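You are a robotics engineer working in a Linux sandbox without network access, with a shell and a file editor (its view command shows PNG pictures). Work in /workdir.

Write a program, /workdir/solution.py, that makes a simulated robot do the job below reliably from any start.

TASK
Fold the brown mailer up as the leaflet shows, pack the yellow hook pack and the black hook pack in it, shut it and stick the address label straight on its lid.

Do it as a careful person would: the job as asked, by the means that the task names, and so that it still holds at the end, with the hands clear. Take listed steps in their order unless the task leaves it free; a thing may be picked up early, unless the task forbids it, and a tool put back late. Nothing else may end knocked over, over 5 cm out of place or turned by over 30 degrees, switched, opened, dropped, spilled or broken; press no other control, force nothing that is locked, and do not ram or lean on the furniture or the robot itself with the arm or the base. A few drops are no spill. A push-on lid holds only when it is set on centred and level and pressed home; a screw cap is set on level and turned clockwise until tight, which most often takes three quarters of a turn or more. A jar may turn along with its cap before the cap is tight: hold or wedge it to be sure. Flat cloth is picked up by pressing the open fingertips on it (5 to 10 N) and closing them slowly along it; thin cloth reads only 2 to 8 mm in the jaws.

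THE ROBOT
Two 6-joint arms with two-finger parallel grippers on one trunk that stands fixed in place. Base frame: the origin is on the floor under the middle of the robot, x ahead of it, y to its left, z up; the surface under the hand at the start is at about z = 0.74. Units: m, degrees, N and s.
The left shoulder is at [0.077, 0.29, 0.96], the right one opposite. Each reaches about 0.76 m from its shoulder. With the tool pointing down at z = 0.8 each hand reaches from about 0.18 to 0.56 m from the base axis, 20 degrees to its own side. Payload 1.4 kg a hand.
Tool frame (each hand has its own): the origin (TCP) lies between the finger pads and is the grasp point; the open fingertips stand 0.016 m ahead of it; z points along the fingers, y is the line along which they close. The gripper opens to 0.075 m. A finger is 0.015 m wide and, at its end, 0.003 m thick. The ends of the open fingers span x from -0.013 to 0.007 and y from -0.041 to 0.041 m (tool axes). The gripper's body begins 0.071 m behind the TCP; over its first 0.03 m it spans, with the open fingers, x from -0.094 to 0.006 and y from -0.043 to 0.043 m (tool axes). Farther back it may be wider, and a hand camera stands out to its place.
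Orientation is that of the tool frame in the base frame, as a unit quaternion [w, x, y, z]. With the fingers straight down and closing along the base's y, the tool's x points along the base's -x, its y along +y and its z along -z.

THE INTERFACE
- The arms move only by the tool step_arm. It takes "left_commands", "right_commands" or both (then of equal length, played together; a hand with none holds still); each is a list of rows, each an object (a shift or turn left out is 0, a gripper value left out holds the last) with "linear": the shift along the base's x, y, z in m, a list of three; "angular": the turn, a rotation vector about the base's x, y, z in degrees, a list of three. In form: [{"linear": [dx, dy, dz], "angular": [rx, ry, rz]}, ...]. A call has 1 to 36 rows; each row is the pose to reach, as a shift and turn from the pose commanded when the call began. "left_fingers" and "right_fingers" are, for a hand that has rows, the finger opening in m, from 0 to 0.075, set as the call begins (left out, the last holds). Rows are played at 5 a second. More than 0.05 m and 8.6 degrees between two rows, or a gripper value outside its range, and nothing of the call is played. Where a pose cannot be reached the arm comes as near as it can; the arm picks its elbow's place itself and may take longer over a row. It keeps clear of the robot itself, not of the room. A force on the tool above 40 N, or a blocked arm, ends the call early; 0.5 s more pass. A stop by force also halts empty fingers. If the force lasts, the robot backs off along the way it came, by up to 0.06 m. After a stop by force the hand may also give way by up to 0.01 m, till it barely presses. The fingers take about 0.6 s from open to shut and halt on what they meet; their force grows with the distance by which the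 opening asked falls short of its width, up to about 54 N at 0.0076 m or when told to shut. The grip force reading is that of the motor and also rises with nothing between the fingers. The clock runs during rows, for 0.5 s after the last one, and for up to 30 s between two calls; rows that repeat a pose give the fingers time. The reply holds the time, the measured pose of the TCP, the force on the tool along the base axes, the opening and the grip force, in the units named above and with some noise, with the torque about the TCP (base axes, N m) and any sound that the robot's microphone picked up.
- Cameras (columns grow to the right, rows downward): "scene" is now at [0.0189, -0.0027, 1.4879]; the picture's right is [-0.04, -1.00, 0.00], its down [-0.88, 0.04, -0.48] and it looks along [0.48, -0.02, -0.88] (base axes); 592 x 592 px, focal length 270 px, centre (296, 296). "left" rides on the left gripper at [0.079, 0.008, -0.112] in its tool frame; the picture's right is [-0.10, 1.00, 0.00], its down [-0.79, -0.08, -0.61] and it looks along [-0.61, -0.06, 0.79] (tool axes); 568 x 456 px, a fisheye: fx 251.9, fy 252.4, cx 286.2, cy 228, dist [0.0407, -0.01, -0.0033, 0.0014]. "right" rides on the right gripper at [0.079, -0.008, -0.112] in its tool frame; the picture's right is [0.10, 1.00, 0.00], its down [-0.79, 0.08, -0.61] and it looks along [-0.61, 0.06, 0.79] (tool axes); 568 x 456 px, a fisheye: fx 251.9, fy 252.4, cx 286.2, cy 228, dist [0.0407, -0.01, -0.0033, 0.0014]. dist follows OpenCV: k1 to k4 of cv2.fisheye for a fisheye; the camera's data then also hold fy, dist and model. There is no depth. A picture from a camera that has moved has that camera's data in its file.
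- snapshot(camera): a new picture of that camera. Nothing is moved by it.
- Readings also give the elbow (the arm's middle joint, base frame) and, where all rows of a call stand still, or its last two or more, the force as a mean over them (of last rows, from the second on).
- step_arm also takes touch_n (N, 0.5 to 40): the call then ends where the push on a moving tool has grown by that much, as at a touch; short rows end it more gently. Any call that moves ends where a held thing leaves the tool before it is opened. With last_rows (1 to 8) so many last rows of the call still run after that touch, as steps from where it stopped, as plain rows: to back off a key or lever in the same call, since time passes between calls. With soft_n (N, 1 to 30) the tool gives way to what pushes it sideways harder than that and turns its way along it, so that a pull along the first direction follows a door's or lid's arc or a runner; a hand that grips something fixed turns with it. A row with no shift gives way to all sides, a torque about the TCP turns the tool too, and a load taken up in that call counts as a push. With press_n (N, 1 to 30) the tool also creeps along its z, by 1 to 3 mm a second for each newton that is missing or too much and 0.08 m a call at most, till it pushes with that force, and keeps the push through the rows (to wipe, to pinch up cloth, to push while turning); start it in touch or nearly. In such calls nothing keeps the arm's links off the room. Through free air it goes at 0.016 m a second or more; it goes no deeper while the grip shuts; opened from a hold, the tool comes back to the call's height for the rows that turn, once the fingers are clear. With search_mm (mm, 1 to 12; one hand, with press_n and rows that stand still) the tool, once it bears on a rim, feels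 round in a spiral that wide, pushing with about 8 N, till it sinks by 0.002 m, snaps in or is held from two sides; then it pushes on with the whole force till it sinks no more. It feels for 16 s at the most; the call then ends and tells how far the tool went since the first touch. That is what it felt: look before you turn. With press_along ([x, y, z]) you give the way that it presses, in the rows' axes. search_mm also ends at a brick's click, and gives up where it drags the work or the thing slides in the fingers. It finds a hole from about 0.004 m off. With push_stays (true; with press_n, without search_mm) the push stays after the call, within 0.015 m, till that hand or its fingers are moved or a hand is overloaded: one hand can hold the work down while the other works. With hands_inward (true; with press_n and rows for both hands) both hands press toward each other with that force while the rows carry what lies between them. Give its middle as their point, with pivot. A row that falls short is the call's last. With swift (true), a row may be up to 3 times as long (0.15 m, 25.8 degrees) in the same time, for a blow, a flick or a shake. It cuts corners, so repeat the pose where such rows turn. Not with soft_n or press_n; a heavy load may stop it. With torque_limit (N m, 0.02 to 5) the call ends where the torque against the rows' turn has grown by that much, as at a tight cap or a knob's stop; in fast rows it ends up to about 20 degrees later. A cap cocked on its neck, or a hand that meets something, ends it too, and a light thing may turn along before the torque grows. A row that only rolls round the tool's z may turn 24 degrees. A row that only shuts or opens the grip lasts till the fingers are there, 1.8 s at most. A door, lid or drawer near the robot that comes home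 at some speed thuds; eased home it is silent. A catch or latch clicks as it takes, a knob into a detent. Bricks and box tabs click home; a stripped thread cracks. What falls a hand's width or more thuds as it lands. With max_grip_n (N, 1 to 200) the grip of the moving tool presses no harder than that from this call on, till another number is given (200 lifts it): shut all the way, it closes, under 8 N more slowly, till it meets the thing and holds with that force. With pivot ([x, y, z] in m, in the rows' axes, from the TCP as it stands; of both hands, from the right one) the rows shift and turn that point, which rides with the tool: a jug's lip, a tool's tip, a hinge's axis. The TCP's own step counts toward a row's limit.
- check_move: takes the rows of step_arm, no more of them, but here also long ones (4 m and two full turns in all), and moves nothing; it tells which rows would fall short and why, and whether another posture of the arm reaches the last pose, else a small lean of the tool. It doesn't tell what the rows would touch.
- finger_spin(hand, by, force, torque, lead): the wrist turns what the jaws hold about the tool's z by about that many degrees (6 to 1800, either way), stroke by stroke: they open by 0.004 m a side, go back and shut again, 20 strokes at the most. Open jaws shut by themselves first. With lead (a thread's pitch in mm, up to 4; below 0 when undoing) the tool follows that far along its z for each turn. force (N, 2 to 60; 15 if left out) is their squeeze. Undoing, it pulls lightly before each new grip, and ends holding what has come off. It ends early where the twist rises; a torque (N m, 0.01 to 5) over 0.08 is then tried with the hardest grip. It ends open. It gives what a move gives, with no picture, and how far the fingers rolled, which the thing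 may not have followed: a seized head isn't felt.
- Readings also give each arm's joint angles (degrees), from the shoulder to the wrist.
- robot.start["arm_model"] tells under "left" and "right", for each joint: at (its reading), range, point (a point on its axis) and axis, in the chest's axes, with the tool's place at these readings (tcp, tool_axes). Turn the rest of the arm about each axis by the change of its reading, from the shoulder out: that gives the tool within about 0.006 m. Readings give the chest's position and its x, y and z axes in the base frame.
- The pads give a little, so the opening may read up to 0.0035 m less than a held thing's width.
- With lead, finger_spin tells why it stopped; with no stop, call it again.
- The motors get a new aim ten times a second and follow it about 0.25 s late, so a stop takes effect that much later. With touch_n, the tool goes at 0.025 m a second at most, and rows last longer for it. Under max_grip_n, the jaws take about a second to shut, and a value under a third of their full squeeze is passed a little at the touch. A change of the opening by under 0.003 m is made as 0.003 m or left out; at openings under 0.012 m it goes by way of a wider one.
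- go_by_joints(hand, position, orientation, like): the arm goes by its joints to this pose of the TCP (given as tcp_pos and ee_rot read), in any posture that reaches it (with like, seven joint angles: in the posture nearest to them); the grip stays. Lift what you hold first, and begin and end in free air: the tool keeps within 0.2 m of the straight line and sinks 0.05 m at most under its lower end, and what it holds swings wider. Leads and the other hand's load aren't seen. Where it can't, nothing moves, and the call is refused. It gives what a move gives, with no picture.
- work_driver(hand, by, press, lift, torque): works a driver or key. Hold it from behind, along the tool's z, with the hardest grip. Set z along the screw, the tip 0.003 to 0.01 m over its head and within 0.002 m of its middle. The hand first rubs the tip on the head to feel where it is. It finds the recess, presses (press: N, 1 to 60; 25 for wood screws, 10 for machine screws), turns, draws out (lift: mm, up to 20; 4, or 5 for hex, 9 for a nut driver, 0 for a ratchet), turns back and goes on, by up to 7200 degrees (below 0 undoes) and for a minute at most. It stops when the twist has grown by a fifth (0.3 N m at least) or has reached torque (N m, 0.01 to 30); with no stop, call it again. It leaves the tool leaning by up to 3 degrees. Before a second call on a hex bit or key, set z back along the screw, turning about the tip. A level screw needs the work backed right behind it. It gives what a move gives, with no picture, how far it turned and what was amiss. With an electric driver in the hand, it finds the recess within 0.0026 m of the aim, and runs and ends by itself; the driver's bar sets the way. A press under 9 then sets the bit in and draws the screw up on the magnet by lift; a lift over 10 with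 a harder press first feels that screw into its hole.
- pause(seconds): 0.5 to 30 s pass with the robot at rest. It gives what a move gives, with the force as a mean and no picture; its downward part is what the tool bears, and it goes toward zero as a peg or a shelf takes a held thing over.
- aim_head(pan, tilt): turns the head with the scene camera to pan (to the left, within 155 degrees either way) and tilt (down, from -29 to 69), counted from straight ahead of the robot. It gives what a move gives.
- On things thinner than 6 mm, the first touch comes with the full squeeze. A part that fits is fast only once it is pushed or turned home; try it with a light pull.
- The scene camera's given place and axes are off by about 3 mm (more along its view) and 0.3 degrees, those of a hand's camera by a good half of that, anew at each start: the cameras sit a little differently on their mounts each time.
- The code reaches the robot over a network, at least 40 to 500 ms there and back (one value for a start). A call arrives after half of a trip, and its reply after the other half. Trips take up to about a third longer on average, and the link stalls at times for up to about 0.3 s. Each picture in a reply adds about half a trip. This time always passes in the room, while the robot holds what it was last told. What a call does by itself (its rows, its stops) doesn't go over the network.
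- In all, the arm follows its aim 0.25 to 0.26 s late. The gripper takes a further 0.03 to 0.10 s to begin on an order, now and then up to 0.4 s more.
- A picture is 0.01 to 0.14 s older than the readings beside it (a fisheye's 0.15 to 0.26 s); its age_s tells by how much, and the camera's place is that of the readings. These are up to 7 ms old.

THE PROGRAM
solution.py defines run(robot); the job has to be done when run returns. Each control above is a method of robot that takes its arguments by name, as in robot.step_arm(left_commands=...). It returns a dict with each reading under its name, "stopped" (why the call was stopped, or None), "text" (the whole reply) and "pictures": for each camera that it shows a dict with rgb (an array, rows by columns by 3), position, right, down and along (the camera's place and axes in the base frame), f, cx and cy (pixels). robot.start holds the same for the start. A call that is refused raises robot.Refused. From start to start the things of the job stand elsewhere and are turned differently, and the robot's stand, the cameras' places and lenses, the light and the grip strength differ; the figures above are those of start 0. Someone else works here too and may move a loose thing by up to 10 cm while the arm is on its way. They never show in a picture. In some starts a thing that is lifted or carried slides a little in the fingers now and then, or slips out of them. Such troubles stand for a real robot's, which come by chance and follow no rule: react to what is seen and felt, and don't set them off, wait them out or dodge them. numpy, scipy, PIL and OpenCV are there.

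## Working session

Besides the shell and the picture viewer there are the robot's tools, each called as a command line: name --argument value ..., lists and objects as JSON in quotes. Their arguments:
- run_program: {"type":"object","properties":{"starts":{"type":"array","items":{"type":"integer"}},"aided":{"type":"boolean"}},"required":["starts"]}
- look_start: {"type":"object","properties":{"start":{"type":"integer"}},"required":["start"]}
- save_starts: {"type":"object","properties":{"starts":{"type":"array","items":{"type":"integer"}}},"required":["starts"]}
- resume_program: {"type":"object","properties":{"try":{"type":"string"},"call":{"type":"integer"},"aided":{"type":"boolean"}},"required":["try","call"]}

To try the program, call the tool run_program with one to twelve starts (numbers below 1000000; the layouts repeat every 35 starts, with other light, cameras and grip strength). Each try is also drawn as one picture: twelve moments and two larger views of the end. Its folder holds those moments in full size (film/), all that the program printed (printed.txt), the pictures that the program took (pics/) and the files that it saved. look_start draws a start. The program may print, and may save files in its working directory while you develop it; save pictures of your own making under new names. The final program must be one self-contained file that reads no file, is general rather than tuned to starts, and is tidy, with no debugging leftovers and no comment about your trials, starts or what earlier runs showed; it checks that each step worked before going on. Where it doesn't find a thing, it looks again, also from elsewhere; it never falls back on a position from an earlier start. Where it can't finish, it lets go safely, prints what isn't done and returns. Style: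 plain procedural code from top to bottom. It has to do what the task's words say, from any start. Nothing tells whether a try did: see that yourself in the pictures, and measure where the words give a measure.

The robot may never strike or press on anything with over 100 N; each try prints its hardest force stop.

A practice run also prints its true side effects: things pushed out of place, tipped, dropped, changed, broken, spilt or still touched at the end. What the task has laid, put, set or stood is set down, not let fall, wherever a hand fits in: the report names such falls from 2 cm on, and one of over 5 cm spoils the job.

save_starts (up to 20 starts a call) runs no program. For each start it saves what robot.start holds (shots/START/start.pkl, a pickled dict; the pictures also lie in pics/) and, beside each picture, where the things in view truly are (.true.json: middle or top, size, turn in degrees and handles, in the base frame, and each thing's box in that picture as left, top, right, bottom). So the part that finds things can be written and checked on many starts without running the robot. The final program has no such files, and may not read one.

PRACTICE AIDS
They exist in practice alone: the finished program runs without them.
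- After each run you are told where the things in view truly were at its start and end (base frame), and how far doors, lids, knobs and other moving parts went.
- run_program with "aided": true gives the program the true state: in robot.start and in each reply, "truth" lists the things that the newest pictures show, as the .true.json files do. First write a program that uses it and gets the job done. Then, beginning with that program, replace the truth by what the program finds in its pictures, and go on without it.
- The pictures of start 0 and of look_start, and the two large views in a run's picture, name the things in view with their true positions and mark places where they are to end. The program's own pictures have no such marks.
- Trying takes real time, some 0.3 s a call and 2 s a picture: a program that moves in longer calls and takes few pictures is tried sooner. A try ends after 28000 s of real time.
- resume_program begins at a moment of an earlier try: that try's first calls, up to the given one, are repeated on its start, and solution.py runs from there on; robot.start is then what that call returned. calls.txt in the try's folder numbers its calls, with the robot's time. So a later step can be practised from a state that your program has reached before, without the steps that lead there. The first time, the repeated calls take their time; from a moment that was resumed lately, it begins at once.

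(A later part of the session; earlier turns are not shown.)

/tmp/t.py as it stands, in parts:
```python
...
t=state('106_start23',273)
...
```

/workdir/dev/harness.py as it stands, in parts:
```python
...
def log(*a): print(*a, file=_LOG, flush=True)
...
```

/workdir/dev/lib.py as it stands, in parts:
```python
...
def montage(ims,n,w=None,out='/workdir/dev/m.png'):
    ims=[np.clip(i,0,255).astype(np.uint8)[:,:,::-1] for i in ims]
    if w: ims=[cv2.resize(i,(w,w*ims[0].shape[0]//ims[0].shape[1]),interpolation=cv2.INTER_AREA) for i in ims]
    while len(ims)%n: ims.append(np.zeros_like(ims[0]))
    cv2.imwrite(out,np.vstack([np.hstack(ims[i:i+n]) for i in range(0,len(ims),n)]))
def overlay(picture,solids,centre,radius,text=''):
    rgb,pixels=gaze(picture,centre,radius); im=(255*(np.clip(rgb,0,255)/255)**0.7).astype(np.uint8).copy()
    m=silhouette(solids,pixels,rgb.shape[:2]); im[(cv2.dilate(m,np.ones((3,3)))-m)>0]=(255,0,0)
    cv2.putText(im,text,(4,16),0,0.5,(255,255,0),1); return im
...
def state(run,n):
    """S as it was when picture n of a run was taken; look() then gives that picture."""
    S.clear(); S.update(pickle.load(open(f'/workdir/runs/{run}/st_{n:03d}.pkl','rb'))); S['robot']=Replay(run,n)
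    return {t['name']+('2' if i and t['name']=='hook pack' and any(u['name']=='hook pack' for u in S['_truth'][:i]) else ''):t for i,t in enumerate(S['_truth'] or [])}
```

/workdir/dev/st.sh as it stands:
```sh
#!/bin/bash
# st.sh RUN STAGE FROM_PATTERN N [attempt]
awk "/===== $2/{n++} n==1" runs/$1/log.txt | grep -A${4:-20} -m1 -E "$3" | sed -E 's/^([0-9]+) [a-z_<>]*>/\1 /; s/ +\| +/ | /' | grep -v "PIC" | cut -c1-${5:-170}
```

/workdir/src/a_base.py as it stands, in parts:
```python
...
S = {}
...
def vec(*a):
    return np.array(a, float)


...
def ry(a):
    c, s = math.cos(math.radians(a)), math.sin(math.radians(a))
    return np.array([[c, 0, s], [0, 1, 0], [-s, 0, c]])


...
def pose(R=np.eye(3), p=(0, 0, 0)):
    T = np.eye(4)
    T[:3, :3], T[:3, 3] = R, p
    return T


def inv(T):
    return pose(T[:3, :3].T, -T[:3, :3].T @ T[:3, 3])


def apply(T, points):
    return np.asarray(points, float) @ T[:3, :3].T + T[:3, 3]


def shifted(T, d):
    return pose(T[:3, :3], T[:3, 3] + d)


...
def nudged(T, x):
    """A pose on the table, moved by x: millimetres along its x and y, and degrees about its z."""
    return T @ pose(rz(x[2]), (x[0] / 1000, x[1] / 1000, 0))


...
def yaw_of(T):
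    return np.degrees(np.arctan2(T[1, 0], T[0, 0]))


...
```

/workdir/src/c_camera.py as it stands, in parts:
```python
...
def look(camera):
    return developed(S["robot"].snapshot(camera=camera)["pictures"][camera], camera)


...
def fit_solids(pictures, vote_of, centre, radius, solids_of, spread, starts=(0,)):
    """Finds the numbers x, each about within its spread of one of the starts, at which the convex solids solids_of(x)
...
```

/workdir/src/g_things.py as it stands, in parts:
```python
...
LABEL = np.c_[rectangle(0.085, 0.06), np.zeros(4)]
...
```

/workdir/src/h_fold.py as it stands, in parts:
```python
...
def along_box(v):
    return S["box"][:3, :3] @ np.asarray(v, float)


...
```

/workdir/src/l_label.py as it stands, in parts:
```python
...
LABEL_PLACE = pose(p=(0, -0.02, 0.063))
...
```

```bash
cd /workdir; cat > dev/lk.py <<'EOF'
import sys,re,glob
for run in sys.argv[1:]:
  for d in sorted(glob.glob(f'/workdir/runs/{run}*')):
    st={};stage=None;out=[];done=False
    def flush():
        if out: print(d.split('/')[-1][:3]+'_'+d.split('start')[1],stage[10].upper(),' | '.join(out[:11]))
    for l in open(d+'/log.txt'):
        if l.startswith('====='):
            flush(); out=[];stage=l.split()[1];done=False
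        for k,v in re.findall(r' (F|B|[lr][a-z]{1,2})=(-?\d+)',l): st[k]=int(v)
        if not stage or not stage.startswith('fold_side') or done: continue
        h=stage[10];H=h.upper()
        m=re.search(H+r'\(36,-?85,(\d+)\)d\(([^)]*)\)F\(([^)]*)\)w([\d.]+)',l)
        click='heard: click' in l
        if (m and m.group(1)=='17' and 'leave_lid' not in l) or click:
            k=l.split()[1].split('>')[-1][:4]
            out.append(f"{k} {st.get(h+'t')}/{st.get(h+'i')} F{st.get('F')}B{st.get('B')}"+(f" w{float(m.group(4)):.0f}" if m else '')+(' CLICK' if click else ''))
        if click: done=True
    flush()
EOF
python3 dev/lk.py 110_ 106_ | cut -c1-330
```

```text
110_10 L lock 75/106 F89B82 w9 | trav 79/101 F86B88 CLICK
110_10 R lock 70/105 F90B91 w12 | grip 70/105 F90B91 w12 | grip 70/105 F90B91 w12 | rele 80/100 F90B91 CLICK
110_13 L lock 67/112 F89B82 w9 | push 79/102 F82B91 w10 | leav 79/102 F86B91 w9 CLICK
110_13 R lock 69/112 F91B91 w9 | grip 69/106 F91B91 w14 | grip 80/100 F91B91 w9 CLICK
110_14 L lock 69/110 F90B82 w9 | push 76/104 F83B91 w9 | lock 76/104 F89B91 w9 | grip 87/93 F89B91 w14 CLICK
110_14 R lock 69/107 F91B91 w11 | grip 69/107 F91B91 w14 | grip 78/102 F91B91 w9 | rele 80/102 F91B91 CLICK
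110_16 L lock 62/117 F90B80 w9 | push 65/114 F82B91 w9 | lock 65/114 F89B91 w9 | grip 71/103 F89B85 w14 | grip 71/103 F89B85 w13 | push 71/105 F82B91 w13 | lock 71/111 F89B84 w9 | grip 71/104 F89B84 w14 | grip 71/106 F89B84 w12 | push 69/106 F82B91 w12 | lock 69/112 F89B84 w9
110_17 L lock 69/109 F88B83 w9 | push 69/109 F82B91 w9 | lock 71/109 F88B91 w9 | grip 83/96 F88B91 w14 CLICK
110_17 R lock 70/105 F91B91 w12 | grip 70/105 F91B91 w12 | grip 70/105 F91B91 w12 | trav 82/98 F91B91 CLICK
110_18 L lock 69/112 F90B81 w9 | push 69/112 F84B91 w9 | lock 69/112 F89B91 w9 | grip 69/107 F89B91 w14 | grip 69/110 F89B91 w10 | push 74/106 F83B91 w9 | lock 74/106 F90B91 w9 | grip 80/99 F90B91 w14 | grip 80/99 F90B91 w9 CLICK
110_18 R lock 70/106 F90B91 w11 | grip 70/106 F90B91 w14 | grip 70/108 F90B91 w10 | push 70/108 F90B91 w10 | lock 80/100 F88B91 w9 CLICK
110_21 L lock 76/104 F90B82 w9 | push 82/99 F83B91 w10 CLICK
110_22 L lock 75/105 F89B82 w9 | push 78/102 F83B91 w9 | lock 78/102 F89B91 w9 CLICK
110_22 R lock 71/100 F91B91 w15 | grip 71/100 F91B91 w15 | grip 71/100 F91B91 w15 | push 71/102 F91B91 w14 | lock 71/111 F89B91 w9 | grip 71/111 F89B91 w14 | grip 80/100 F89B91 w9 CLICK
110_24 L lock 80/100 F89B87 w9 CLICK
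110_24 R lock 81/99 F89B89 w9 CLICK
110_25 L lock 69/110 F89B83 w9 | push 69/110 F82B91 w9 | lock 69/110 F89B91 w9 | grip 69/104 F89B85 w14 | grip 69/104 F89B85 w13 | push 69/106 F82B91 w12 | lock 77/103 F90B86 w9 | grip 84/97 F90B86 w14 CLICK
110_25 R lock 69/108 F90B89 w11 | grip 69/108 F90B89 w14 | grip 80/100 F90B89 w9 CLICK
110_27 L lock 70/110 F89B82 w9 | push 81/99 F83B91 w10 CLICK
110_27 R lock 60/117 F89B91 w8 | grip 67/107 F89B91 w14 | grip 71/110 F89B91 w9 | push 71/110 F89B91 w9 | lock 71/110 F89B91 w9 | grip 71/110 F89B91 w14 | grip 71/110 F89B91 w9 | push 71/110 F89B91 w9 | lock 71/110 F89B91 w9 | grip 71/104 F89B91 w14 | grip 69/107 F89B91 w12
110_28 L lock 64/118 F89B80 w9 | push 70/110 F82B91 w9 | lock 79/102 F89B91 w9 | grip 83/97 F89B91 w14 CLICK
110_28 R lock 71/110 F91B90 w9 | grip 71/110 F91B90 w14 | lock 80/100 F88B90 w9 CLICK
106_10 L lock 71/109 F89B81 w9 | push 80/100 F83B91 w10 CLICK
106_11 L lock 69/109 F90B83 w9 | push 69/109 F82B91 w9 | lock 69/109 F88B91 w9 | grip 69/109 F88B84 w14 | grip 69/109 F88B84 w11 | push 72/109 F82B91 w9 | lock 72/109 F89B91 w9 | grip 82/97 F89B91 w14 CLICK
106_11 R grip 79/100 F91B91 w9 CLICK
106_12 L lock 74/106 F90B83 w9 | trav 79/100 F86B87 CLICK
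106_12 R lock 70/106 F90B91 w12 | grip 70/106 F90B91 w14 | grip 70/106 F90B91 w12 | push 70/108 F90B91 w11 | lock 80/100 F90B91 w9 CLICK
106_15 L lock 60/121 F89B81 w9 | push 63/119 F89B90 w8 | lock 63/119 F90B90 w8 | grip 70/105 F90B84 w14 | grip 70/110 F90B84 w10 | push 72/108 F82B91 w9 | lock 80/100 F90B91 w9 CLICK
106_15 R lock 80/100 F90B91 w9 CLICK
106_20 L lock 69/109 F90B83 w9 | push 78/102 F83B91 w10 | leav 78/102 F86B91 w9 CLICK
106_20 R lock 75/105 F90B91 w9 | grip 88/92 F90B91 w14 CLICK
106_23 L lock 66/116 F90B82 w9 | push 70/110 F82B91 w9 | lock 74/106 F90B91 w9 | grip 81/98 F90B91 w14 CLICK
106_23 R lock 70/107 F90B91 w12 | grip 70/107 F90B91 w15 | grip 70/110 F90B91 w10 | push 70/110 F90B91 w10 | lock 80/100 F90B91 w9 CLICK
106_26 L lock 80/100 F90B87 w9 CLICK
106_26 R grip 80/99 F90B90 w9 CLICK
106_27 L lock 69/111 F90B81 w9 | push 77/104 F83B91 w9 | lock 80/102 F90B91 w9 CLICK
106_27 R lock 60/117 F88B91 w9 | grip 71/104 F88B91 w14 | grip 71/107 F88B91 w12 | push 75/105 F88B91 w9 | lock 75/105 F88B91 w9 | grip 80/99 F88B91 w14 | grip 80/99 F88B91 w9 CLICK
106_4 L lock 68/112 F89B83 w9 | push 68/112 F83B91 w9 | lock 68/112 F89B91 w9 | grip 68/109 F89B86 w14 | grip 71/109 F89B86 w9 | push 76/105 F83B91 w9 | lock 76/105 F89B91 w9 | grip 91/90 F89B91 w14 CLICK
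106_4 R lock 81/100 F89B91 w9 CLICK
106_5 L lock 68/110 F88B82 w9 | push 68/110 F83B91 w9 | lock 68/110 F91B91 w9 | grip 68/110 F91B84 w14 | grip 70/110 F91B84 w9 | push 78/102 F83B91 w9 | leav 78/102 F86B91 w9 CLICK
106_5 R lock 69/108 F90B91 w11 | grip 69/108 F90B91 w14 | grip 80/100 F90B91 w9 CLICK
106_6 L lock 66/113 F90B81 w9 | push 74/106 F82B91 w9 | lock 81/99 F90B91 w9 CLICK
106_6 R lock 75/105 F90B91 w9 | grip 92/88 F90B91 w14 CLICK
106_8 L lock 69/108 F89B85 w11 | push 69/108 F82B91 w12 | lock 80/100 F89B88 w9 CLICK
106_8 R lock 83/97 F91B88 w9 CLICK
```

```bash
cd /workdir; dev/st.sh 110_start24 fold_wing_right "twist_wing|pinch R" 22 170; echo; dev/st.sh 110_start24 shut_lid "." 62 170 | grep -v "clear_hands"
```

```text
295 pinch R(55,-95,130)d(-2,-3,-2)F(0,-0,2)w50.2 | box-10,+4,-0 t1
296 grip R(55,-95,130)d(-2,-3,-2)F(-2,-0,1)w2.0 | box-10,+4,-0 t1
297 twist_wing L(-55,42,33)d(1,-1,0)F(2,1,4)w2.0 R(37,-75,129)d(-5,-2,-3)F(-2,-2,1)w2.0 | rw=92 box-9,+3,-1
298 twist_wing L(-55,42,33)d(0,-1,-0)F(1,-0,6)w2.0 R(41,-89,130)d(-4,-4,-4)F(-0,1,0)w2.0 | rw=49 box-9,+4,-0
299 twist_wing L(-55,42,33)d(0,-1,-0)F(2,1,5)w2.0 R(41,-89,130)d(-3,-2,-3)F(2,3,-0)w29.9 | box-9,+4,-0
300 twist_wing L(-55,42,33)d(0,-1,-0)F(1,0,6)w2.0 R(10,-115,173)d(-0,-1,-1)F(4,4,-1)w29.9 | box-9,+4,-0
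301 travel R(74,-147,145)d(-2,-1,-3)F(-5,1,-1)w53.9 | box-9,+4,-0 t1
302 crease_wing L(-55,42,33)d(0,-1,-0)F(1,2,11)w2.0 R(55,-53,124)d(2,-2,-2)F(-8,-5,1)w54.2 | Lid=-5 rw=135 box-10,+3,-1
303 crease_wing L(-55,42,33)d(0,0,-0)F(2,1,5)w2.0 R(53,-45,125)d(-2,-3,-3)F(-2,-3,1)w5.8 | Lid=1 rw=172 box-9,+5,-0
304 crease_wing L(-55,42,33)d(0,0,-0)F(1,-0,6)w2.0 R(53,-45,125)d(-2,-3,-3)F(-3,-2,0)w53.6 | rw=135 box-9,+6,-0
305 crease_wing L(-55,42,33)d(0,0,-0)F(1,2,6)w2.0 R(47,-130,149)d(-1,-2,-1)F(3,2,-1)w53.6 | rw=96 box-9,+6,-0
306 travel R(0,-210,130)d(-1,-1,-1)F(-0,-0,-1)w53.6 | box-9,+6,-0
307 release L(-55,42,33)d(-3,1,-2)F(2,-0,-2)w2.0 | box-9,+6,-0
308 grip L(-55,42,33)d(-3,1,-2)F(1,0,-2)w40.0 | box-10,+6,-0
309 release L(-56,77,83)d(1,0,-0)F(1,-1,-2)w40.0 | box-10,+6,-0
===== fold_flap t=768 F=89 B=90 Lid=-1 lfe=90 lo=90 lt=92 li=87 ro=90 rt=93 lw=97 rw=96
310 travel L(0,210,130)d(-2,-0,-3)F(-5,0,-1)w40.0 R(0,-210,130)d(-1,-1,-1)F(-1,-1,0)w53.6 | box-10,+6,-0
   track 0.91 box-9,+4,-0 lid 1/-999 at [395.5 107.3] 0
312 travel L(-59,71,74)d(-2,-1,-2)F(0,-0,2)w40.0 | box-9,+4,-0
313 pinch L(-58,42,33)d(-0,0,-2)F(1,1,2)w40.0 | box-9,+4,-0
314 grip L(-58,42,33)d(-2,0,-3)F(-1,0,1)w2.0 | box-10,+3,-0 t1
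315 hold_front_wall L(-58,42,33)d(-1,-1,-2)F(0,1,3)w2.0 | box-10,+4,-0 t1

===== shut_lid t=814 lfe=90 rfe=90 rbe=90 lo=90 lt=92 li=87 ro=90 rt=93 ri=86 lw=97 rw=96
331 travel L(83,105,115)d(-1,-1,-1)F(-8,-3,1)w0.0 | box-9,+3,-0
332 shut_lid L(59,-10,54)d(-0,-1,-2)F(4,0,-3)w0.0 | box-13,+3,+1
   track 0.93 box-9,+2,+1 lid -2/-3 at [390.4 105.3] 0
334 travel R(60,-120,233)d(-3,-2,-2)F(-9,-1,-3)w53.9 | box-9,+2,+1
335 travel R(60,-10,233)d(-3,0,-2)F(-8,-7,-3)w53.9 | box-9,+2,+1
336 tuck_flap R(57,-10,197)d(1,0,2)F(5,4,2)w53.9 | T=56 box-9,+2,+1
337 tuck_flap R(25,-10,188)d(3,1,5)F(-2,-1,-0)w53.9 | Lid=9 T=62 box-9,+2,+1
338 tuck_flap R(23,-11,186)d(4,2,6)F(4,2,2)w53.9 | box-9,+2,+1
339 tuck_flap R(22,-12,184)d(4,2,7)F(4,3,2)w53.9 | T=65 box-9,+2,+1
340 tuck_flap R(-3,-12,170)d(2,3,7)F(4,3,2)w53.9 | Lid=11 T=88 box-9,+2,+1
341 tuck_flap R(-15,-13,159)d(3,2,9)F(2,3,1)w54.2 | Lid=2 T=75 box-9,+2,+1
342 tuck_flap R(-17,-13,147)d(9,3,15)F(-1,-1,4)w54.2 | T=85 box-9,+2,+1 t1
343 tuck_flap R(-21,-13,143)d(9,3,15)F(-0,-0,5)w54.2 | T=91 box-9,+2,+1
344 tuck_flap R(-22,-13,141)d(9,3,15)F(0,0,6)w54.2 | box-9,+2,+1
345 tuck_flap R(-25,-13,130)d(12,4,18)F(0,0,6)w50.2 | Lid=4 T=104 box-9,+2,+1
346 tuck_flap R(-27,-13,127)d(11,2,15)F(0,-0,5)w50.2 | T=110 box-9,+2,+1 t1
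347 tuck_flap R(-30,-13,117)d(9,-0,10)F(0,1,4)w42.3 | T=124 box-7,+2,+2
348 tuck_flap R(-29,-11,121)d(9,-2,7)F(1,-0,1)w42.3 | box-7,+2,+2
349 tuck_flap R(-29,-9,124)d(7,-4,4)F(2,1,-0)w42.3 | box-7,+2,+2
350 tuck_flap R(-28,-7,127)d(8,-6,3)F(-0,0,-2)w42.3 | box-7,+2,+2
351 tuck_flap R(-30,-5,119)d(10,-6,6)F(-0,-2,5)w42.3 | box-7,+2,+2
352 tuck_flap R(-35,-4,109)d(5,-13,-9)F(1,-1,2)w42.3 | Lid=1 T=73 box-7,+2,+2
353 tuck_flap R(-32,-0,118)d(5,-14,-11)F(-1,-1,-3)w42.3 | box-7,+2,+2
354 tuck_flap R(-31,3,122)d(6,-12,-8)F(-1,-1,-3)w42.3 | box-7,+2,+2
355 tuck_flap R(-35,2,114)d(8,-10,-3)F(-0,-1,4)w42.3 | box-7,+2,+2
356 tuck_flap R(-37,1,111)d(7,-12,-6)F(-1,-3,2)w42.3 | box-7,+2,+2
357 tuck_flap R(-38,2,104)d(7,-12,-7)F(-0,-2,1)w42.3 | box-7,+2,+2
358 tuck_flap R(-39,2,97)d(9,-10,-3)F(0,-1,2)w42.3 | box-7,+2,+2
359 tuck_flap R(-40,1,96)d(9,-10,-3)F(1,-1,2)w42.3 | box-7,+2,+2
360 tuck_flap R(-42,0,87)d(10,-9,-1)F(2,-2,3)w42.3 | box-7,+2,+2
361 shut_lid R(-40,-10,71)d(-0,-6,-5)F(-3,-2,2)w42.0 | B=88 Lid=-3 rw=87 box-19,-0,+5 t1
362 shut_lid L(86,-11,54)d(-1,-0,-0)F(-5,-0,1)w0.0 R(-40,-10,68)d(-11,-21,-28)F(-0,0,2)w42.3 | rw=76 box-35,-9,+6
363 shut_lid R(-40,-10,76)d(-3,-5,-6)F(1,1,-3)w42.3 | box-28,-10,+9
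364 grip R(-40,-10,76)d(-3,-4,-5)F(0,1,-3)w75.1 | box-19,-7,+6
365 shut_lid L(87,60,91)d(1,-1,1)F(0,-0,-0)w0.0 R(-40,-10,158)d(-4,-5,-7)F(-3,-2,-3)w75.1 | box+25,-3,+5 t11
366 travel L(0,210,130)d(1,-0,2)F(4,-0,-0)w0.0 R(-0,-210,130)d(-1,-1,-1)F(3,1,1)w75.1 | Lid=-0 T=58 box+29,-47,+12
   track 0.90 box-8,+5,+1 lid 0/-0 flap 69/58 at [429.3  54.5] 11
FAILED Failed('the lid did not stay shut') F=89 T=58 rfe=90 lo=90 lt=92 ro=90 rt=93 ri=86 lw=96 rw=76
371 grip L(13,263,132)d(0,0,0)F(2,-0,-0)w20.0 | box-8,+5,+1
374 travel L(-62,283,440)d(-3,-0,2)F(-1,1,-5)w20.0 | box-8,+5,+1
376 grip R(-71,-149,129)d(-1,-1,-0)F(1,0,0)w75.1 | box-8,+5,+1
379 travel R(-189,-344,440)d(-4,-0,0)F(1,3,-2)w75.1 | box-8,+5,+1
380 travel L(-62,283,440)d(-4,-1,3)F(0,2,-2)w20.0 R(-189,-344,440)d(-4,-1,1)F(0,3,-2)w75.1 | box-8,+5,+1
   track 0.89 box-9,+4,+1 lid 1/-999 at [429.7  55.4] 11
382 travel L(83,105,115)d(-1,-1,-1)F(-7,-0,1)w0.0 | box-9,+4,+1
383 shut_lid L(59,-10,54)d(-0,-0,-2)F(3,-0,-1)w0.0 | box-10,+5,+1
   track 0.83 box-9,+3,+1 lid 0/-0 at [428.8  56.7] 11
385 travel R(51,-120,228)d(-2,-1,-3)F(-9,-0,-3)w53.9 | box-9,+3,+1
386 travel R(51,-10,228)d(-2,0,-2)F(-8,-2,-2)w53.9 | box-9,+3,+1
387 tuck_flap R(51,-10,193)d(-0,1,-0)F(-1,-1,-1)w53.9 | T=69 box-9,+3,+1
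```

```bash
cd /workdir; dev/st.sh 110_start10 stick_label "." 50 200; grep -n "PIC" runs/110_start10/log.txt | tail -12
```

```text
===== stick_label t=765 F=89 Lid=91 lo=90 lt=88 li=91 ro=90 rt=90 ri=90
382 travel L(-107,305,440)d(-2,-0,3)F(0,-1,-2)w75.0 R(-76,-334,440)d(-2,-0,3)F(1,1,0)w0.0 | 
   track 0.96  at [404.4   8.8] -3
385 travel L(-107,306,440)d(-2,-0,3)F(0,-1,-3)w75.0 R(-76,-333,440)d(-2,-0,3)F(1,1,-0)w0.0 | 
387 travel R(42,-397,151)d(-0,1,-3)F(1,-0,4)w23.9 | 
389 lay_label R(69,-402,74)d(-1,-0,-3)F(-1,0,3)w23.9 | 
390 settle R(69,-402,74)d(-2,0,-3)F(2,-0,-3)w23.9 | 
391 settle R(69,-402,74)d(1,-0,3)F(-2,0,-2)w23.9 | 
392 grip R(69,-402,74)d(3,0,7)F(-2,-1,-1)w0.3 | 
393 lay_label R(42,-415,159)d(-0,-1,2)F(1,1,-3)w0.3 | 
394 travel R(-19,-20,115)d(-0,1,1)F(1,2,2)w0.3 | 
395 settle R(-19,-20,115)d(-1,-1,-4)F(-1,-4,2)w0.3 | 
396 settle R(-19,-20,115)d(-0,-1,-4)F(0,5,-1)w0.3 | 
FAILED Failed('the label is not in the fingers') F=89 Lid=91 lo=90 lt=88 rt=90 ri=90
398 clear_hands L(-109,306,444)d(-2,1,3)F(0,-2,0)w75.0 | 
399 grip L(-109,306,444)d(-2,1,3)F(1,-1,-1)w75.0 | 
400 clear_hands L(-109,306,444)d(-2,1,3)F(1,-1,-2)w75.0 | 
401 travel L(-107,306,440)d(1,-0,-2)F(0,-2,2)w75.0 | 
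402 clear_hands R(-20,-21,111)d(-0,-1,1)F(0,-0,-2)w0.3 | 
403 grip R(-20,-21,111)d(-0,-1,1)F(0,0,-1)w20.1 | 
404 clear_hands R(-61,0,130)d(-0,1,1)F(-0,1,-0)w20.1 | 
405 clear_hands R(-62,-33,161)d(0,1,2)F(-0,8,-2)w20.1 | 
406 travel R(-76,-333,440)d(4,-0,-4)F(-1,2,-4)w20.1 | 
407 travel L(-107,306,440)d(1,-0,-3)F(0,-2,1)w75.0 R(-76,-333,440)d(4,-0,-4)F(1,1,-1)w20.1 | 
   track 0.96  lid 94/-999 at [404.4   9. ] -3
409 travel L(-107,306,440)d(1,0,-3)F(-0,-1,1)w75.0 R(-76,-333,440)d(4,-0,-3)F(1,2,-2)w20.1 | 
   track 0.96  at [404.8   9.1] -3
412 travel L(-107,306,440)d(1,0,-3)F(-0,-1,1)w75.0 R(-77,-333,440)d(4,-0,-3)F(0,2,-1)w20.1 | 
415 travel R(-100,-334,244)d(-1,1,-1)F(-3,-1,-2)w75.0 | 
FAILED Failed('the right arm cannot reach its pose') F=89 Lid=91 ro=90 rt=90 ri=90 rw=98
418 clear_hands L(-106,306,436)d(2,-0,-3)F(1,-2,3)w75.0 | 
419 grip L(-106,306,436)d(2,-0,-3)F(1,-1,3)w75.0 | 
420 clear_hands L(-106,306,436)d(2,-0,-3)F(-0,0,2)w75.0 | 
421 travel L(-107,306,440)d(-1,-0,1)F(-1,1,0)w75.0 | 
422 clear_hands R(-101,-333,243)d(0,1,-1)F(-2,-1,-0)w75.0 | 
423 grip R(-101,-333,243)d(0,0,-1)F(-2,1,-1)w75.0 | 
424 clear_hands R(-93,-333,301)d(0,0,2)F(-1,1,-2)w75.0 | 
425 travel R(-77,-333,440)d(-1,1,2)F(1,-0,2)w75.0 | 
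426 travel L(-107,306,440)d(-1,-0,1)F(1,1,-1)w75.0 R(-77,-333,440)d(-1,1,2)F(0,1,-1)w75.0 | 
456:413 lay_label>seek PIC scene
457:414 lay_label>seek PIC right
459:416 lay_label>seek PIC scene
460:417 lay_label>seek PIC right
471:427 track>track PIC scene
474:429 track>track PIC scene
476:430 stick_label>labelled PIC scene
478:432 lay_label>seek PIC scene
479:433 lay_label>seek PIC right
481:435 lay_label>seek PIC scene
482:436 lay_label>seek PIC right
484:437  PIC scene
```

```bash
cd /workdir; for s in 10 13 14 17 18 22 25 28; do echo "== $s"; dev/st.sh 110_start$s shut_lid "shut_lid [LR]" 9 130 | grep -v "travel\|track" | head -7; done; ls runs/110_start24/film runs/110_start24/pics | tail -32 | tr '\n' ' '
```

```text
== 10
345 shut_lid R(59,10,54)d(-1,0,-3)F(5,1,-2)w0.0 | box-8,-0,-1
349 tuck_flap L(57,10,197)d(1,-1,4)F(7,-3,3)w54.2 | T=51 box-5,+1,+0
350 tuck_flap L(56,11,195)d(2,-1,4)F(4,-2,2)w54.2 | Lid=0 box-5,+1,+0
351 tuck_flap L(24,11,186)d(5,-2,6)F(8,-2,2)w54.2 | Lid=10 T=59 box-5,+1,+0
352 tuck_flap L(22,12,184)d(6,-3,7)F(7,-3,2)w54.2 | box-6,+1,+0
353 tuck_flap L(-5,12,171)d(9,-3,12)F(5,-1,3)w54.2 | Lid=20 T=69 box-6,+1,+0
== 13
335 shut_lid R(59,10,54)d(-2,-2,-4)F(4,0,-2)w0.0 | box-12,-4,-2
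339 tuck_flap L(57,10,197)d(2,-1,2)F(6,-2,2)w54.0 | box-5,-3,+0
340 tuck_flap L(24,11,188)d(6,-1,5)F(3,-1,1)w54.0 | Lid=9 T=57 box-7,-3,+0
341 tuck_flap L(22,11,186)d(6,-1,6)F(4,-1,2)w54.0 | box-7,-3,+0
342 tuck_flap L(20,11,184)d(6,-1,6)F(4,-1,2)w54.0 | T=60 box-7,-3,+0
343 tuck_flap L(-6,11,171)d(10,-1,10)F(3,-1,3)w54.0 | Lid=19 T=73 box-7,-3,+0
== 14
352 shut_lid R(59,10,54)d(-2,-1,-5)F(5,-0,-2)w0.0 | box-3,+5,+0
356 tuck_flap L(57,10,197)d(1,0,4)F(9,-4,2)w54.2 | T=52 box+1,+6,+0
357 tuck_flap L(56,10,195)d(2,-0,4)F(5,-2,1)w54.2 | box+1,+6,+0
358 tuck_flap L(24,10,185)d(6,-1,6)F(6,-3,3)w54.2 | Lid=10 T=61 box-0,+6,+0
359 tuck_flap L(21,11,184)d(8,-1,6)F(4,-1,3)w54.2 | box-0,+6,+0
360 tuck_flap L(19,11,183)d(8,-1,6)F(7,-1,3)w54.2 | box-0,+6,+0
== 17
367 shut_lid R(59,10,54)d(-1,0,-4)F(5,1,-2)w0.0 | box-13,-0,-2
371 tuck_flap L(57,10,197)d(0,-1,2)F(6,-3,1)w54.1 | Lid=-1 T=54 box-6,+3,-0
372 tuck_flap L(25,10,188)d(3,-0,4)F(7,-3,3)w54.1 | Lid=10 T=62 box-6,+3,-0
373 tuck_flap L(23,10,186)d(3,-1,4)F(3,-2,2)w54.1 | T=64 box-6,+3,-0
374 tuck_flap L(-2,11,173)d(7,-0,8)F(1,-1,2)w53.9 | Lid=18 T=75 box-6,+3,-0
375 tuck_flap L(-5,10,171)d(8,-0,8)F(3,0,1)w53.9 | box-6,+3,-0
== 18
398 shut_lid R(59,10,54)d(-3,-3,-2)F(4,0,-2)w0.0 | box-9,-4,+0
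402 tuck_flap L(57,10,197)d(0,-3,1)F(8,-3,2)w54.4 | box-6,-3,+1
403 tuck_flap L(25,12,188)d(4,-2,6)F(7,-3,2)w54.4 | Lid=7 T=57 box-12,-1,+3
404 tuck_flap L(23,12,185)d(4,-2,7)F(5,-3,3)w54.4 | T=60 box-12,-1,+3
405 tuck_flap L(22,12,183)d(4,-2,7)F(4,-1,3)w54.4 | T=62 box-12,-1,+3
406 tuck_flap L(-3,12,170)d(8,-3,12)F(4,-2,3)w54.4 | Lid=16 T=73 box-12,-1,+3
== 22
351 shut_lid R(59,10,54)d(-3,-2,-8)F(4,3,-2)w0.0 | box-14,+2,-0
355 tuck_flap L(51,10,196)d(0,-1,2)F(5,-1,2)w54.3 | T=52 box-6,+3,+0
356 tuck_flap L(25,11,188)d(5,-2,5)F(7,-2,2)w54.3 | Lid=9 T=58 box-6,+3,+0
357 tuck_flap L(22,11,185)d(6,-2,5)F(4,-0,2)w54.3 | T=61 box-6,+3,+0
358 tuck_flap L(-4,12,172)d(9,-2,11)F(3,-2,3)w54.1 | Lid=19 T=68 box-6,+3,+0
359 tuck_flap L(-7,12,168)d(9,-2,9)F(3,-0,3)w54.1 | T=72 box-6,+3,+0
== 25
358 shut_lid R(59,10,54)d(-0,0,-4)F(4,-0,-2)w0.0 | box-12,-2,-2
362 tuck_flap L(57,10,197)d(3,-1,3)F(5,-2,1)w54.2 | T=53 box-5,-1,-0
363 tuck_flap L(55,10,195)d(4,-0,0)F(-0,1,-2)w54.2 | Lid=-0 box-5,-1,-0
364 tuck_flap L(22,10,188)d(5,-3,5)F(5,-4,2)w54.2 | Lid=8 box-18,+2,+5
365 tuck_flap L(21,12,186)d(5,-3,6)F(5,-5,2)w54.2 | T=57 box-18,+2,+5
366 tuck_flap L(-5,12,172)d(10,-6,14)F(5,-3,2)w54.2 | Lid=15 T=72 box-18,+2,+5
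== 28
429 shut_lid R(59,10,54)d(-4,-2,-5)F(5,-0,-1)w0.0 | box-12,+4,+1
433 tuck_flap L(53,10,196)d(-1,1,3)F(3,-1,2)w54.2 | T=51 box-6,+5,+1
434 tuck_flap L(26,9,187)d(6,1,5)F(5,-2,3)w54.2 | Lid=10 T=53 box-8,+5,+1
435 tuck_flap L(22,9,185)d(7,1,5)F(5,-2,2)w54.2 | T=56 box-8,+5,+1
436 tuck_flap L(20,9,184)d(7,0,6)F(4,-2,2)w54.2 | box-8,+5,+1
437 tuck_flap L(-6,9,171)d(9,0,9)F(4,-1,2)w54.2 | Lid=22 T=66 box-8,+5,+1
328_scene.json 328_scene.png 347_scene.json 347_scene.png 354_scene.json 354_scene.png 366_scene.json 366_scene.png 369_scene.json 369_scene.png 404_scene.json 404_scene.png 405_left.json 405_left.png 406_right.json 406_right.png 418_scene.json 418_scene.png 421_scene.json 421_scene.png 457_scene.json 457_scene.png 458_left.json 458_left.png 459_right.json 459_right.png 471_scene.json 471_scene.png 474_scene.json 474_scene.png 475_scene.json 475_scene.png 
```

```bash
cd /workdir; cat dev/lib.py; cat src/g_things.py
```

```text
import sys,glob,pickle,time,json
exec(''.join(open(f).read() for f in sorted(glob.glob('/workdir/src/[a-y]_*.py'))))
np.set_printoptions(precision=1, suppress=True, linewidth=200)
def load(f):
    p=json.load(open(f[:-4]+'.json')); p['rgb']=cv2.imread(f)[:,:,::-1].copy(); return p
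class Fake:
    def __init__(s,n): s.start=pickle.load(open(f'/workdir/shots/{n}/start.pkl','rb')); s.pic=s.start['pictures']
    def snapshot(s,camera): return {'pictures':s.pic}
def fake(n):
    S.clear(); r=Fake(n); begin(r); balance_scene_camera(); S['table']=on_table(0.5,0.15,0); S['table size']=vec(.4,.65); S['angles']={n:0. for n in PANELS}; return r
def montage(ims,n,w=None,out='/workdir/dev/m.png'):
    ims=[np.clip(i,0,255).astype(np.uint8)[:,:,::-1] for i in ims]
    if w: ims=[cv2.resize(i,(w,w*ims[0].shape[0]//ims[0].shape[1]),interpolation=cv2.INTER_AREA) for i in ims]
    while len(ims)%n: ims.append(np.zeros_like(ims[0]))
    cv2.imwrite(out,np.vstack([np.hstack(ims[i:i+n]) for i in range(0,len(ims),n)]))
def overlay(picture,solids,centre,radius,text=''):
    rgb,pixels=gaze(picture,centre,radius); im=(255*(np.clip(rgb,0,255)/255)**0.7).astype(np.uint8).copy()
    m=silhouette(solids,pixels,rgb.shape[:2]); im[(cv2.dilate(m,np.ones((3,3)))-m)>0]=(255,0,0)
    cv2.putText(im,text,(4,16),0,0.5,(255,255,0),1); return im
def box_solids():
    pl=placings(); return [apply(S['box']@pl[n],c) for n,(_,_,c) in PANELS.items()]

class Replay:
    def __init__(s,run,n):
        s.run=run; k=sorted(glob.glob(f'/workdir/runs/{run}/st_*.pkl')).index(f'/workdir/runs/{run}/st_{n:03d}.pkl')
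        num=lambda f:int(f.split('/')[-1].split('_')[0]); L=sorted(glob.glob(f'/workdir/runs/{run}/pics/*.png'),key=num); s.f=L[len(L)-len(glob.glob(f'/workdir/runs/{run}/st_*.pkl')):][k]
    def snapshot(s,camera): return {'pictures':{camera:load(s.f)}}
def state(run,n):
    """S as it was when picture n of a run was taken; look() then gives that picture."""
    S.clear(); S.update(pickle.load(open(f'/workdir/runs/{run}/st_{n:03d}.pkl','rb'))); S['robot']=Replay(run,n)
    return {t['name']+('2' if i and t['name']=='hook pack' and any(u['name']=='hook pack' for u in S['_truth'][:i]) else ''):t for i,t in enumerate(S['_truth'] or [])}


# ---------------------------------------------------------------- the table, the packs and the label
# A pack's frame: origin on the table under its middle, x along it.
# The label's frame: origin in its middle, x along it toward the end that lies on the feeder.

def rectangle(length, width):
    return vec((1, 1), (1, -1), (-1, -1), (-1, 1)) * (length / 2, width / 2)


PACK = np.array([(x, y, z) for x, y in rectangle(0.072, 0.048) for z in (0, 0.018)])
LABEL = np.c_[rectangle(0.085, 0.06), np.zeros(4)]
FEEDER_TOP = 0.075


def find_table(pictures):
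    """Finds the table top's middle and turn, with x leading away from the robot, and half its depth and width."""
    cell, top = 0.005, S["table colour"]
    xs, ys = np.arange(-0.3, 1.5, cell), np.arange(-0.9, 1.3, cell)
    rgb = np.max([plan_view(picture, on_table(0, 0, 0), xs, ys) for picture in pictures], 0)
    mask = (np.abs(rgb / (rgb.sum(-1, keepdims=True) + 1) - top / top.sum()).max(-1) < 0.025) & (rgb.sum(-1) > 0.62 * top.sum())
    mask = cv2.morphologyEx(mask.astype(np.uint8), cv2.MORPH_OPEN, np.ones((7, 7)))
    near = np.hypot(xs[:, None] - S["box"][0, 3], ys - S["box"][1, 3]) < 0.4
    _, parts, stats, _ = cv2.connectedComponentsWithStats(mask)
    cells = np.argwhere(np.isin(parts, parts[near & (mask > 0)]) & (stats[parts, 4] * cell ** 2 > 0.01))
    require(len(cells), "the table is not in sight")
    (i, j), size, yaw = cv2.minAreaRect(cells)
    x, y, yaw = xs[0] + i * cell, ys[0] + j * cell, yaw + 90 * (size[0] > size[1])
    S["table"] = on_table(x, y, yaw + 180 * (rz(yaw)[:2, 0] @ (x, y) < 0))
    S["table size"] = np.sort(size) * cell / 2


def is_dark(rgb):
    table = rgb[is_table(rgb) > 0.9]
    level = np.median(table.sum(-1)) if len(table) > 100 else 280
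    return (1 - is_table(rgb)) * ramp(rgb.sum(-1) / level, 0.8, 0.6), level


def white_vote(rgb):
    """1 on white paper, also between the bars of its print, and -1 elsewhere."""
    bright = rgb.sum(-1) / max(np.percentile(rgb.sum(-1), 99), 2 * is_dark(rgb)[1])
    white = (1 - is_table(rgb)) * ramp(np.abs(warmth(rgb)), 0.09, 0.05) * ramp(bright, 0.5, 0.76)
    return 2 * cv2.morphologyEx(white.astype(np.float32), cv2.MORPH_CLOSE, np.ones((5, 5))) - 1


def yellow_vote(rgb):
    return 2 * cv2.morphologyEx(is_yellow(rgb).astype(np.float32), cv2.MORPH_CLOSE, np.ones((7, 7))) - 1


def black_vote(rgb):
    black = (1 - is_table(rgb)) * ramp(warmth(rgb), 0.07, 0.04)
    return 2 * cv2.morphologyEx(black.astype(np.float32), cv2.MORPH_OPEN, np.ones((4, 4))) - 1


def printed_vote(rgb):
    """As black_vote, but only near white print, of which the robot's dark parts have none."""
    dark, level = is_dark(rgb)
    near = lambda mask: cv2.dilate(mask.astype(np.float32), np.ones((19, 19)))
    vote = black_vote(rgb)
    return np.minimum(vote, 1.3 * near(np.maximum(vote, 0) * ramp(rgb.sum(-1) / level, 0.9, 1.2)) * near(dark) - 0.3)


def fit_pack(picture, rough):
    """A pack's pose near a rough one, and how well it agrees with the picture."""
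    vote_of = lambda rgb: 1 - 2 * is_table(rgb)
    solids_of = lambda x: [apply(nudged(rough, x), PACK + np.sign(PACK) * (1, 1, 0) * x[3] / 1000)]
    x, agreement = fit_solids([picture], vote_of, rough[:3, 3], 0.09, solids_of, vec(6, 6, 10, 1))
    return nudged(rough, x), agreement


def find_pack(colour, picture):
    """The pose of a pack that lies free on the table, or None."""
    rough, seen = search_outline(picture, yellow_vote if colour == "yellow" else printed_vote,
                                 rectangle(0.076, 0.052), 0.01, range(0, 180, 10), 0.003)
    pack, agreement = fit_pack(picture, rough)
    return pack if seen > 0.55 and agreement > 0.6 else None


def fit_label(picture, rough, free_height=0.01):
    """The label's pose near a rough one, and how well it agrees with the picture."""
    placed = lambda x: raised(nudged(rough, x), x[3] / 1000)
    x, agreement = fit_solids([picture], white_vote, rough[:3, 3], 0.09, lambda x: [apply(placed(x), LABEL)], vec(5, 5, 4, free_height))
    return placed(x), agreement


def find_label(picture):
    """The pose of the label on its feeder, or None."""
    rough, seen = search_outline(picture, white_vote, LABEL[:, :2], FEEDER_TOP, range(0, 180, 6), 0.003)
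    label, agreement = fit_label(picture, raised(rough, FEEDER_TOP))
    dark = is_dark(plan_view(picture, label, np.linspace(-0.12, 0.12, 81), np.linspace(-0.1, 0.1, 67)))[0]
    if dark[:20, 18:49].mean() > dark[-20:, 18:49].mean():
        label = label @ pose(rz(180))
    return label if seen > 0.6 and agreement > 0.55 else None
```

```bash
cd /workdir; cat > /tmp/a.py <<'EOF'
exec(open('dev/lib.py').read())
ims=[]
for run in ('110_start10','110_start13','110_start14','110_start17','110_start18','110_start22','110_start25','110_start28'):
    L=[l for l in open(f'runs/{run}/log.txt') if 'lay_label PIC scene' in l]
    n=int(L[0].split()[0]); t=state(run,n); p=look('scene')
    usual = shifted(S["box"] @ LABEL_PLACE, along_box((0.0425, 0, 0.015))) @ pose(ry(31)) @ pose(p=(-0.0425, 0, 0))
    moved = lambda x: nudged(S["box"], x) @ inv(S["box"])
    x, ag = fit_solids([p], white_vote, usual[:3, 3], 0.09, lambda x: [apply(moved(x) @ usual, LABEL)], vec(4, 4, 3))
    print(run,n,x,ag,t.get('address label',{}).get('centre'),t.get('address label',{}).get('yaw'), (moved(x)@usual)[:3,3]*1000,yaw_of(moved(x)@usual))
    ims.append(overlay(p,[apply(moved(x)@usual,LABEL)],usual[:3,3],0.09,run))
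montage(ims,4,300)
EOF
python3 /tmp/a.py; grep -h "tuck_flap [LR]" runs/10[6-9]*/log.txt | awk '{print substr($3,1,1)}' | sort | uniq -c; for r in runs/10[6-9]*; do echo $r $(grep -m1 "tuck_flap [LR]" $r/log.txt | cut -c1-40); done | grep tuck
```

```text
110_start10 397 [-53.   19.8   7.2] 0.05703819989534275 [0.407, -0.01, 0.834] -92.0 [360.   11.7 839.9] 4.417259557381739
110_start13 385 [0.7 1.6 0.2] 0.7089491635536788 [0.404, 0.046, 0.835] -87.0 [405.9  50.8 839.9] 2.7034344241353607
110_start14 404 [1.2 0.9 1.2] 0.6848002891740467 [0.42, 0.036, 0.838] -88.0 [418.4  31.4 839.9] 2.181904491140061
110_start17 415 [ 1.6  1.  -0.3] 0.6385945343000557 [0.418, 0.038, 0.835] -81.0 [421.2  38.  839.9] 8.237092594225905
110_start18 442 [-4.   0.3 -0.9] 0.7155215438363001 [0.407, -0.012, 0.834] -93.0 [409.4  -7.8 839.9] -3.9776892172433502
110_start22 401 [-5.4 -1.  -1.1] 0.8579997210210629 [0.404, 0.08, 0.831] -92.0 [402.2  78.1 839.9] -2.5182501689373713
110_start25 415 [ 0.5  2.4 -1.4] 0.672643351677614 [0.415, -0.041, 0.839] -85.0 [418.8 -39.  839.9] 3.439121518531406
110_start28 482 [-5.1 -2.3 -2.4] 0.6159971686427181 [0.394, -0.012, 0.836] -89.0 [397.1 -16.3 839.9] -0.6729680092025171
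    420 L
     44 R
runs/106_start11 351 shut_lid>tuck_flap L(55,10,193)d(1,-
runs/106_start12 370 shut_lid>tuck_flap L(52,10,188)d(4,-
runs/106_start15 364 shut_lid>tuck_flap L(56,10,194)d(0,-
runs/106_start20 351 shut_lid>tuck_flap L(56,10,194)d(0,-
runs/106_start23 390 shut_lid>tuck_flap R(55,-10,193)d(3,
runs/106_start26 350 shut_lid>tuck_flap L(60,10,198)d(-2,
runs/106_start4 405 shut_lid>tuck_flap L(51,10,185)d(5,-
runs/106_start5 350 shut_lid>tuck_flap L(58,10,196)d(2,-
runs/106_start6 360 shut_lid>tuck_flap L(58,10,194)d(-1,
runs/106_start8 352 shut_lid>tuck_flap L(52,10,189)d(4,-
runs/107_start12 370 shut_lid>tuck_flap L(56,10,197)d(2,-
runs/108_start4 405 shut_lid>tuck_flap L(54,10,194)d(3,-
runs/109_start6 360 shut_lid>tuck_flap L(59,10,198)d(-0,
```

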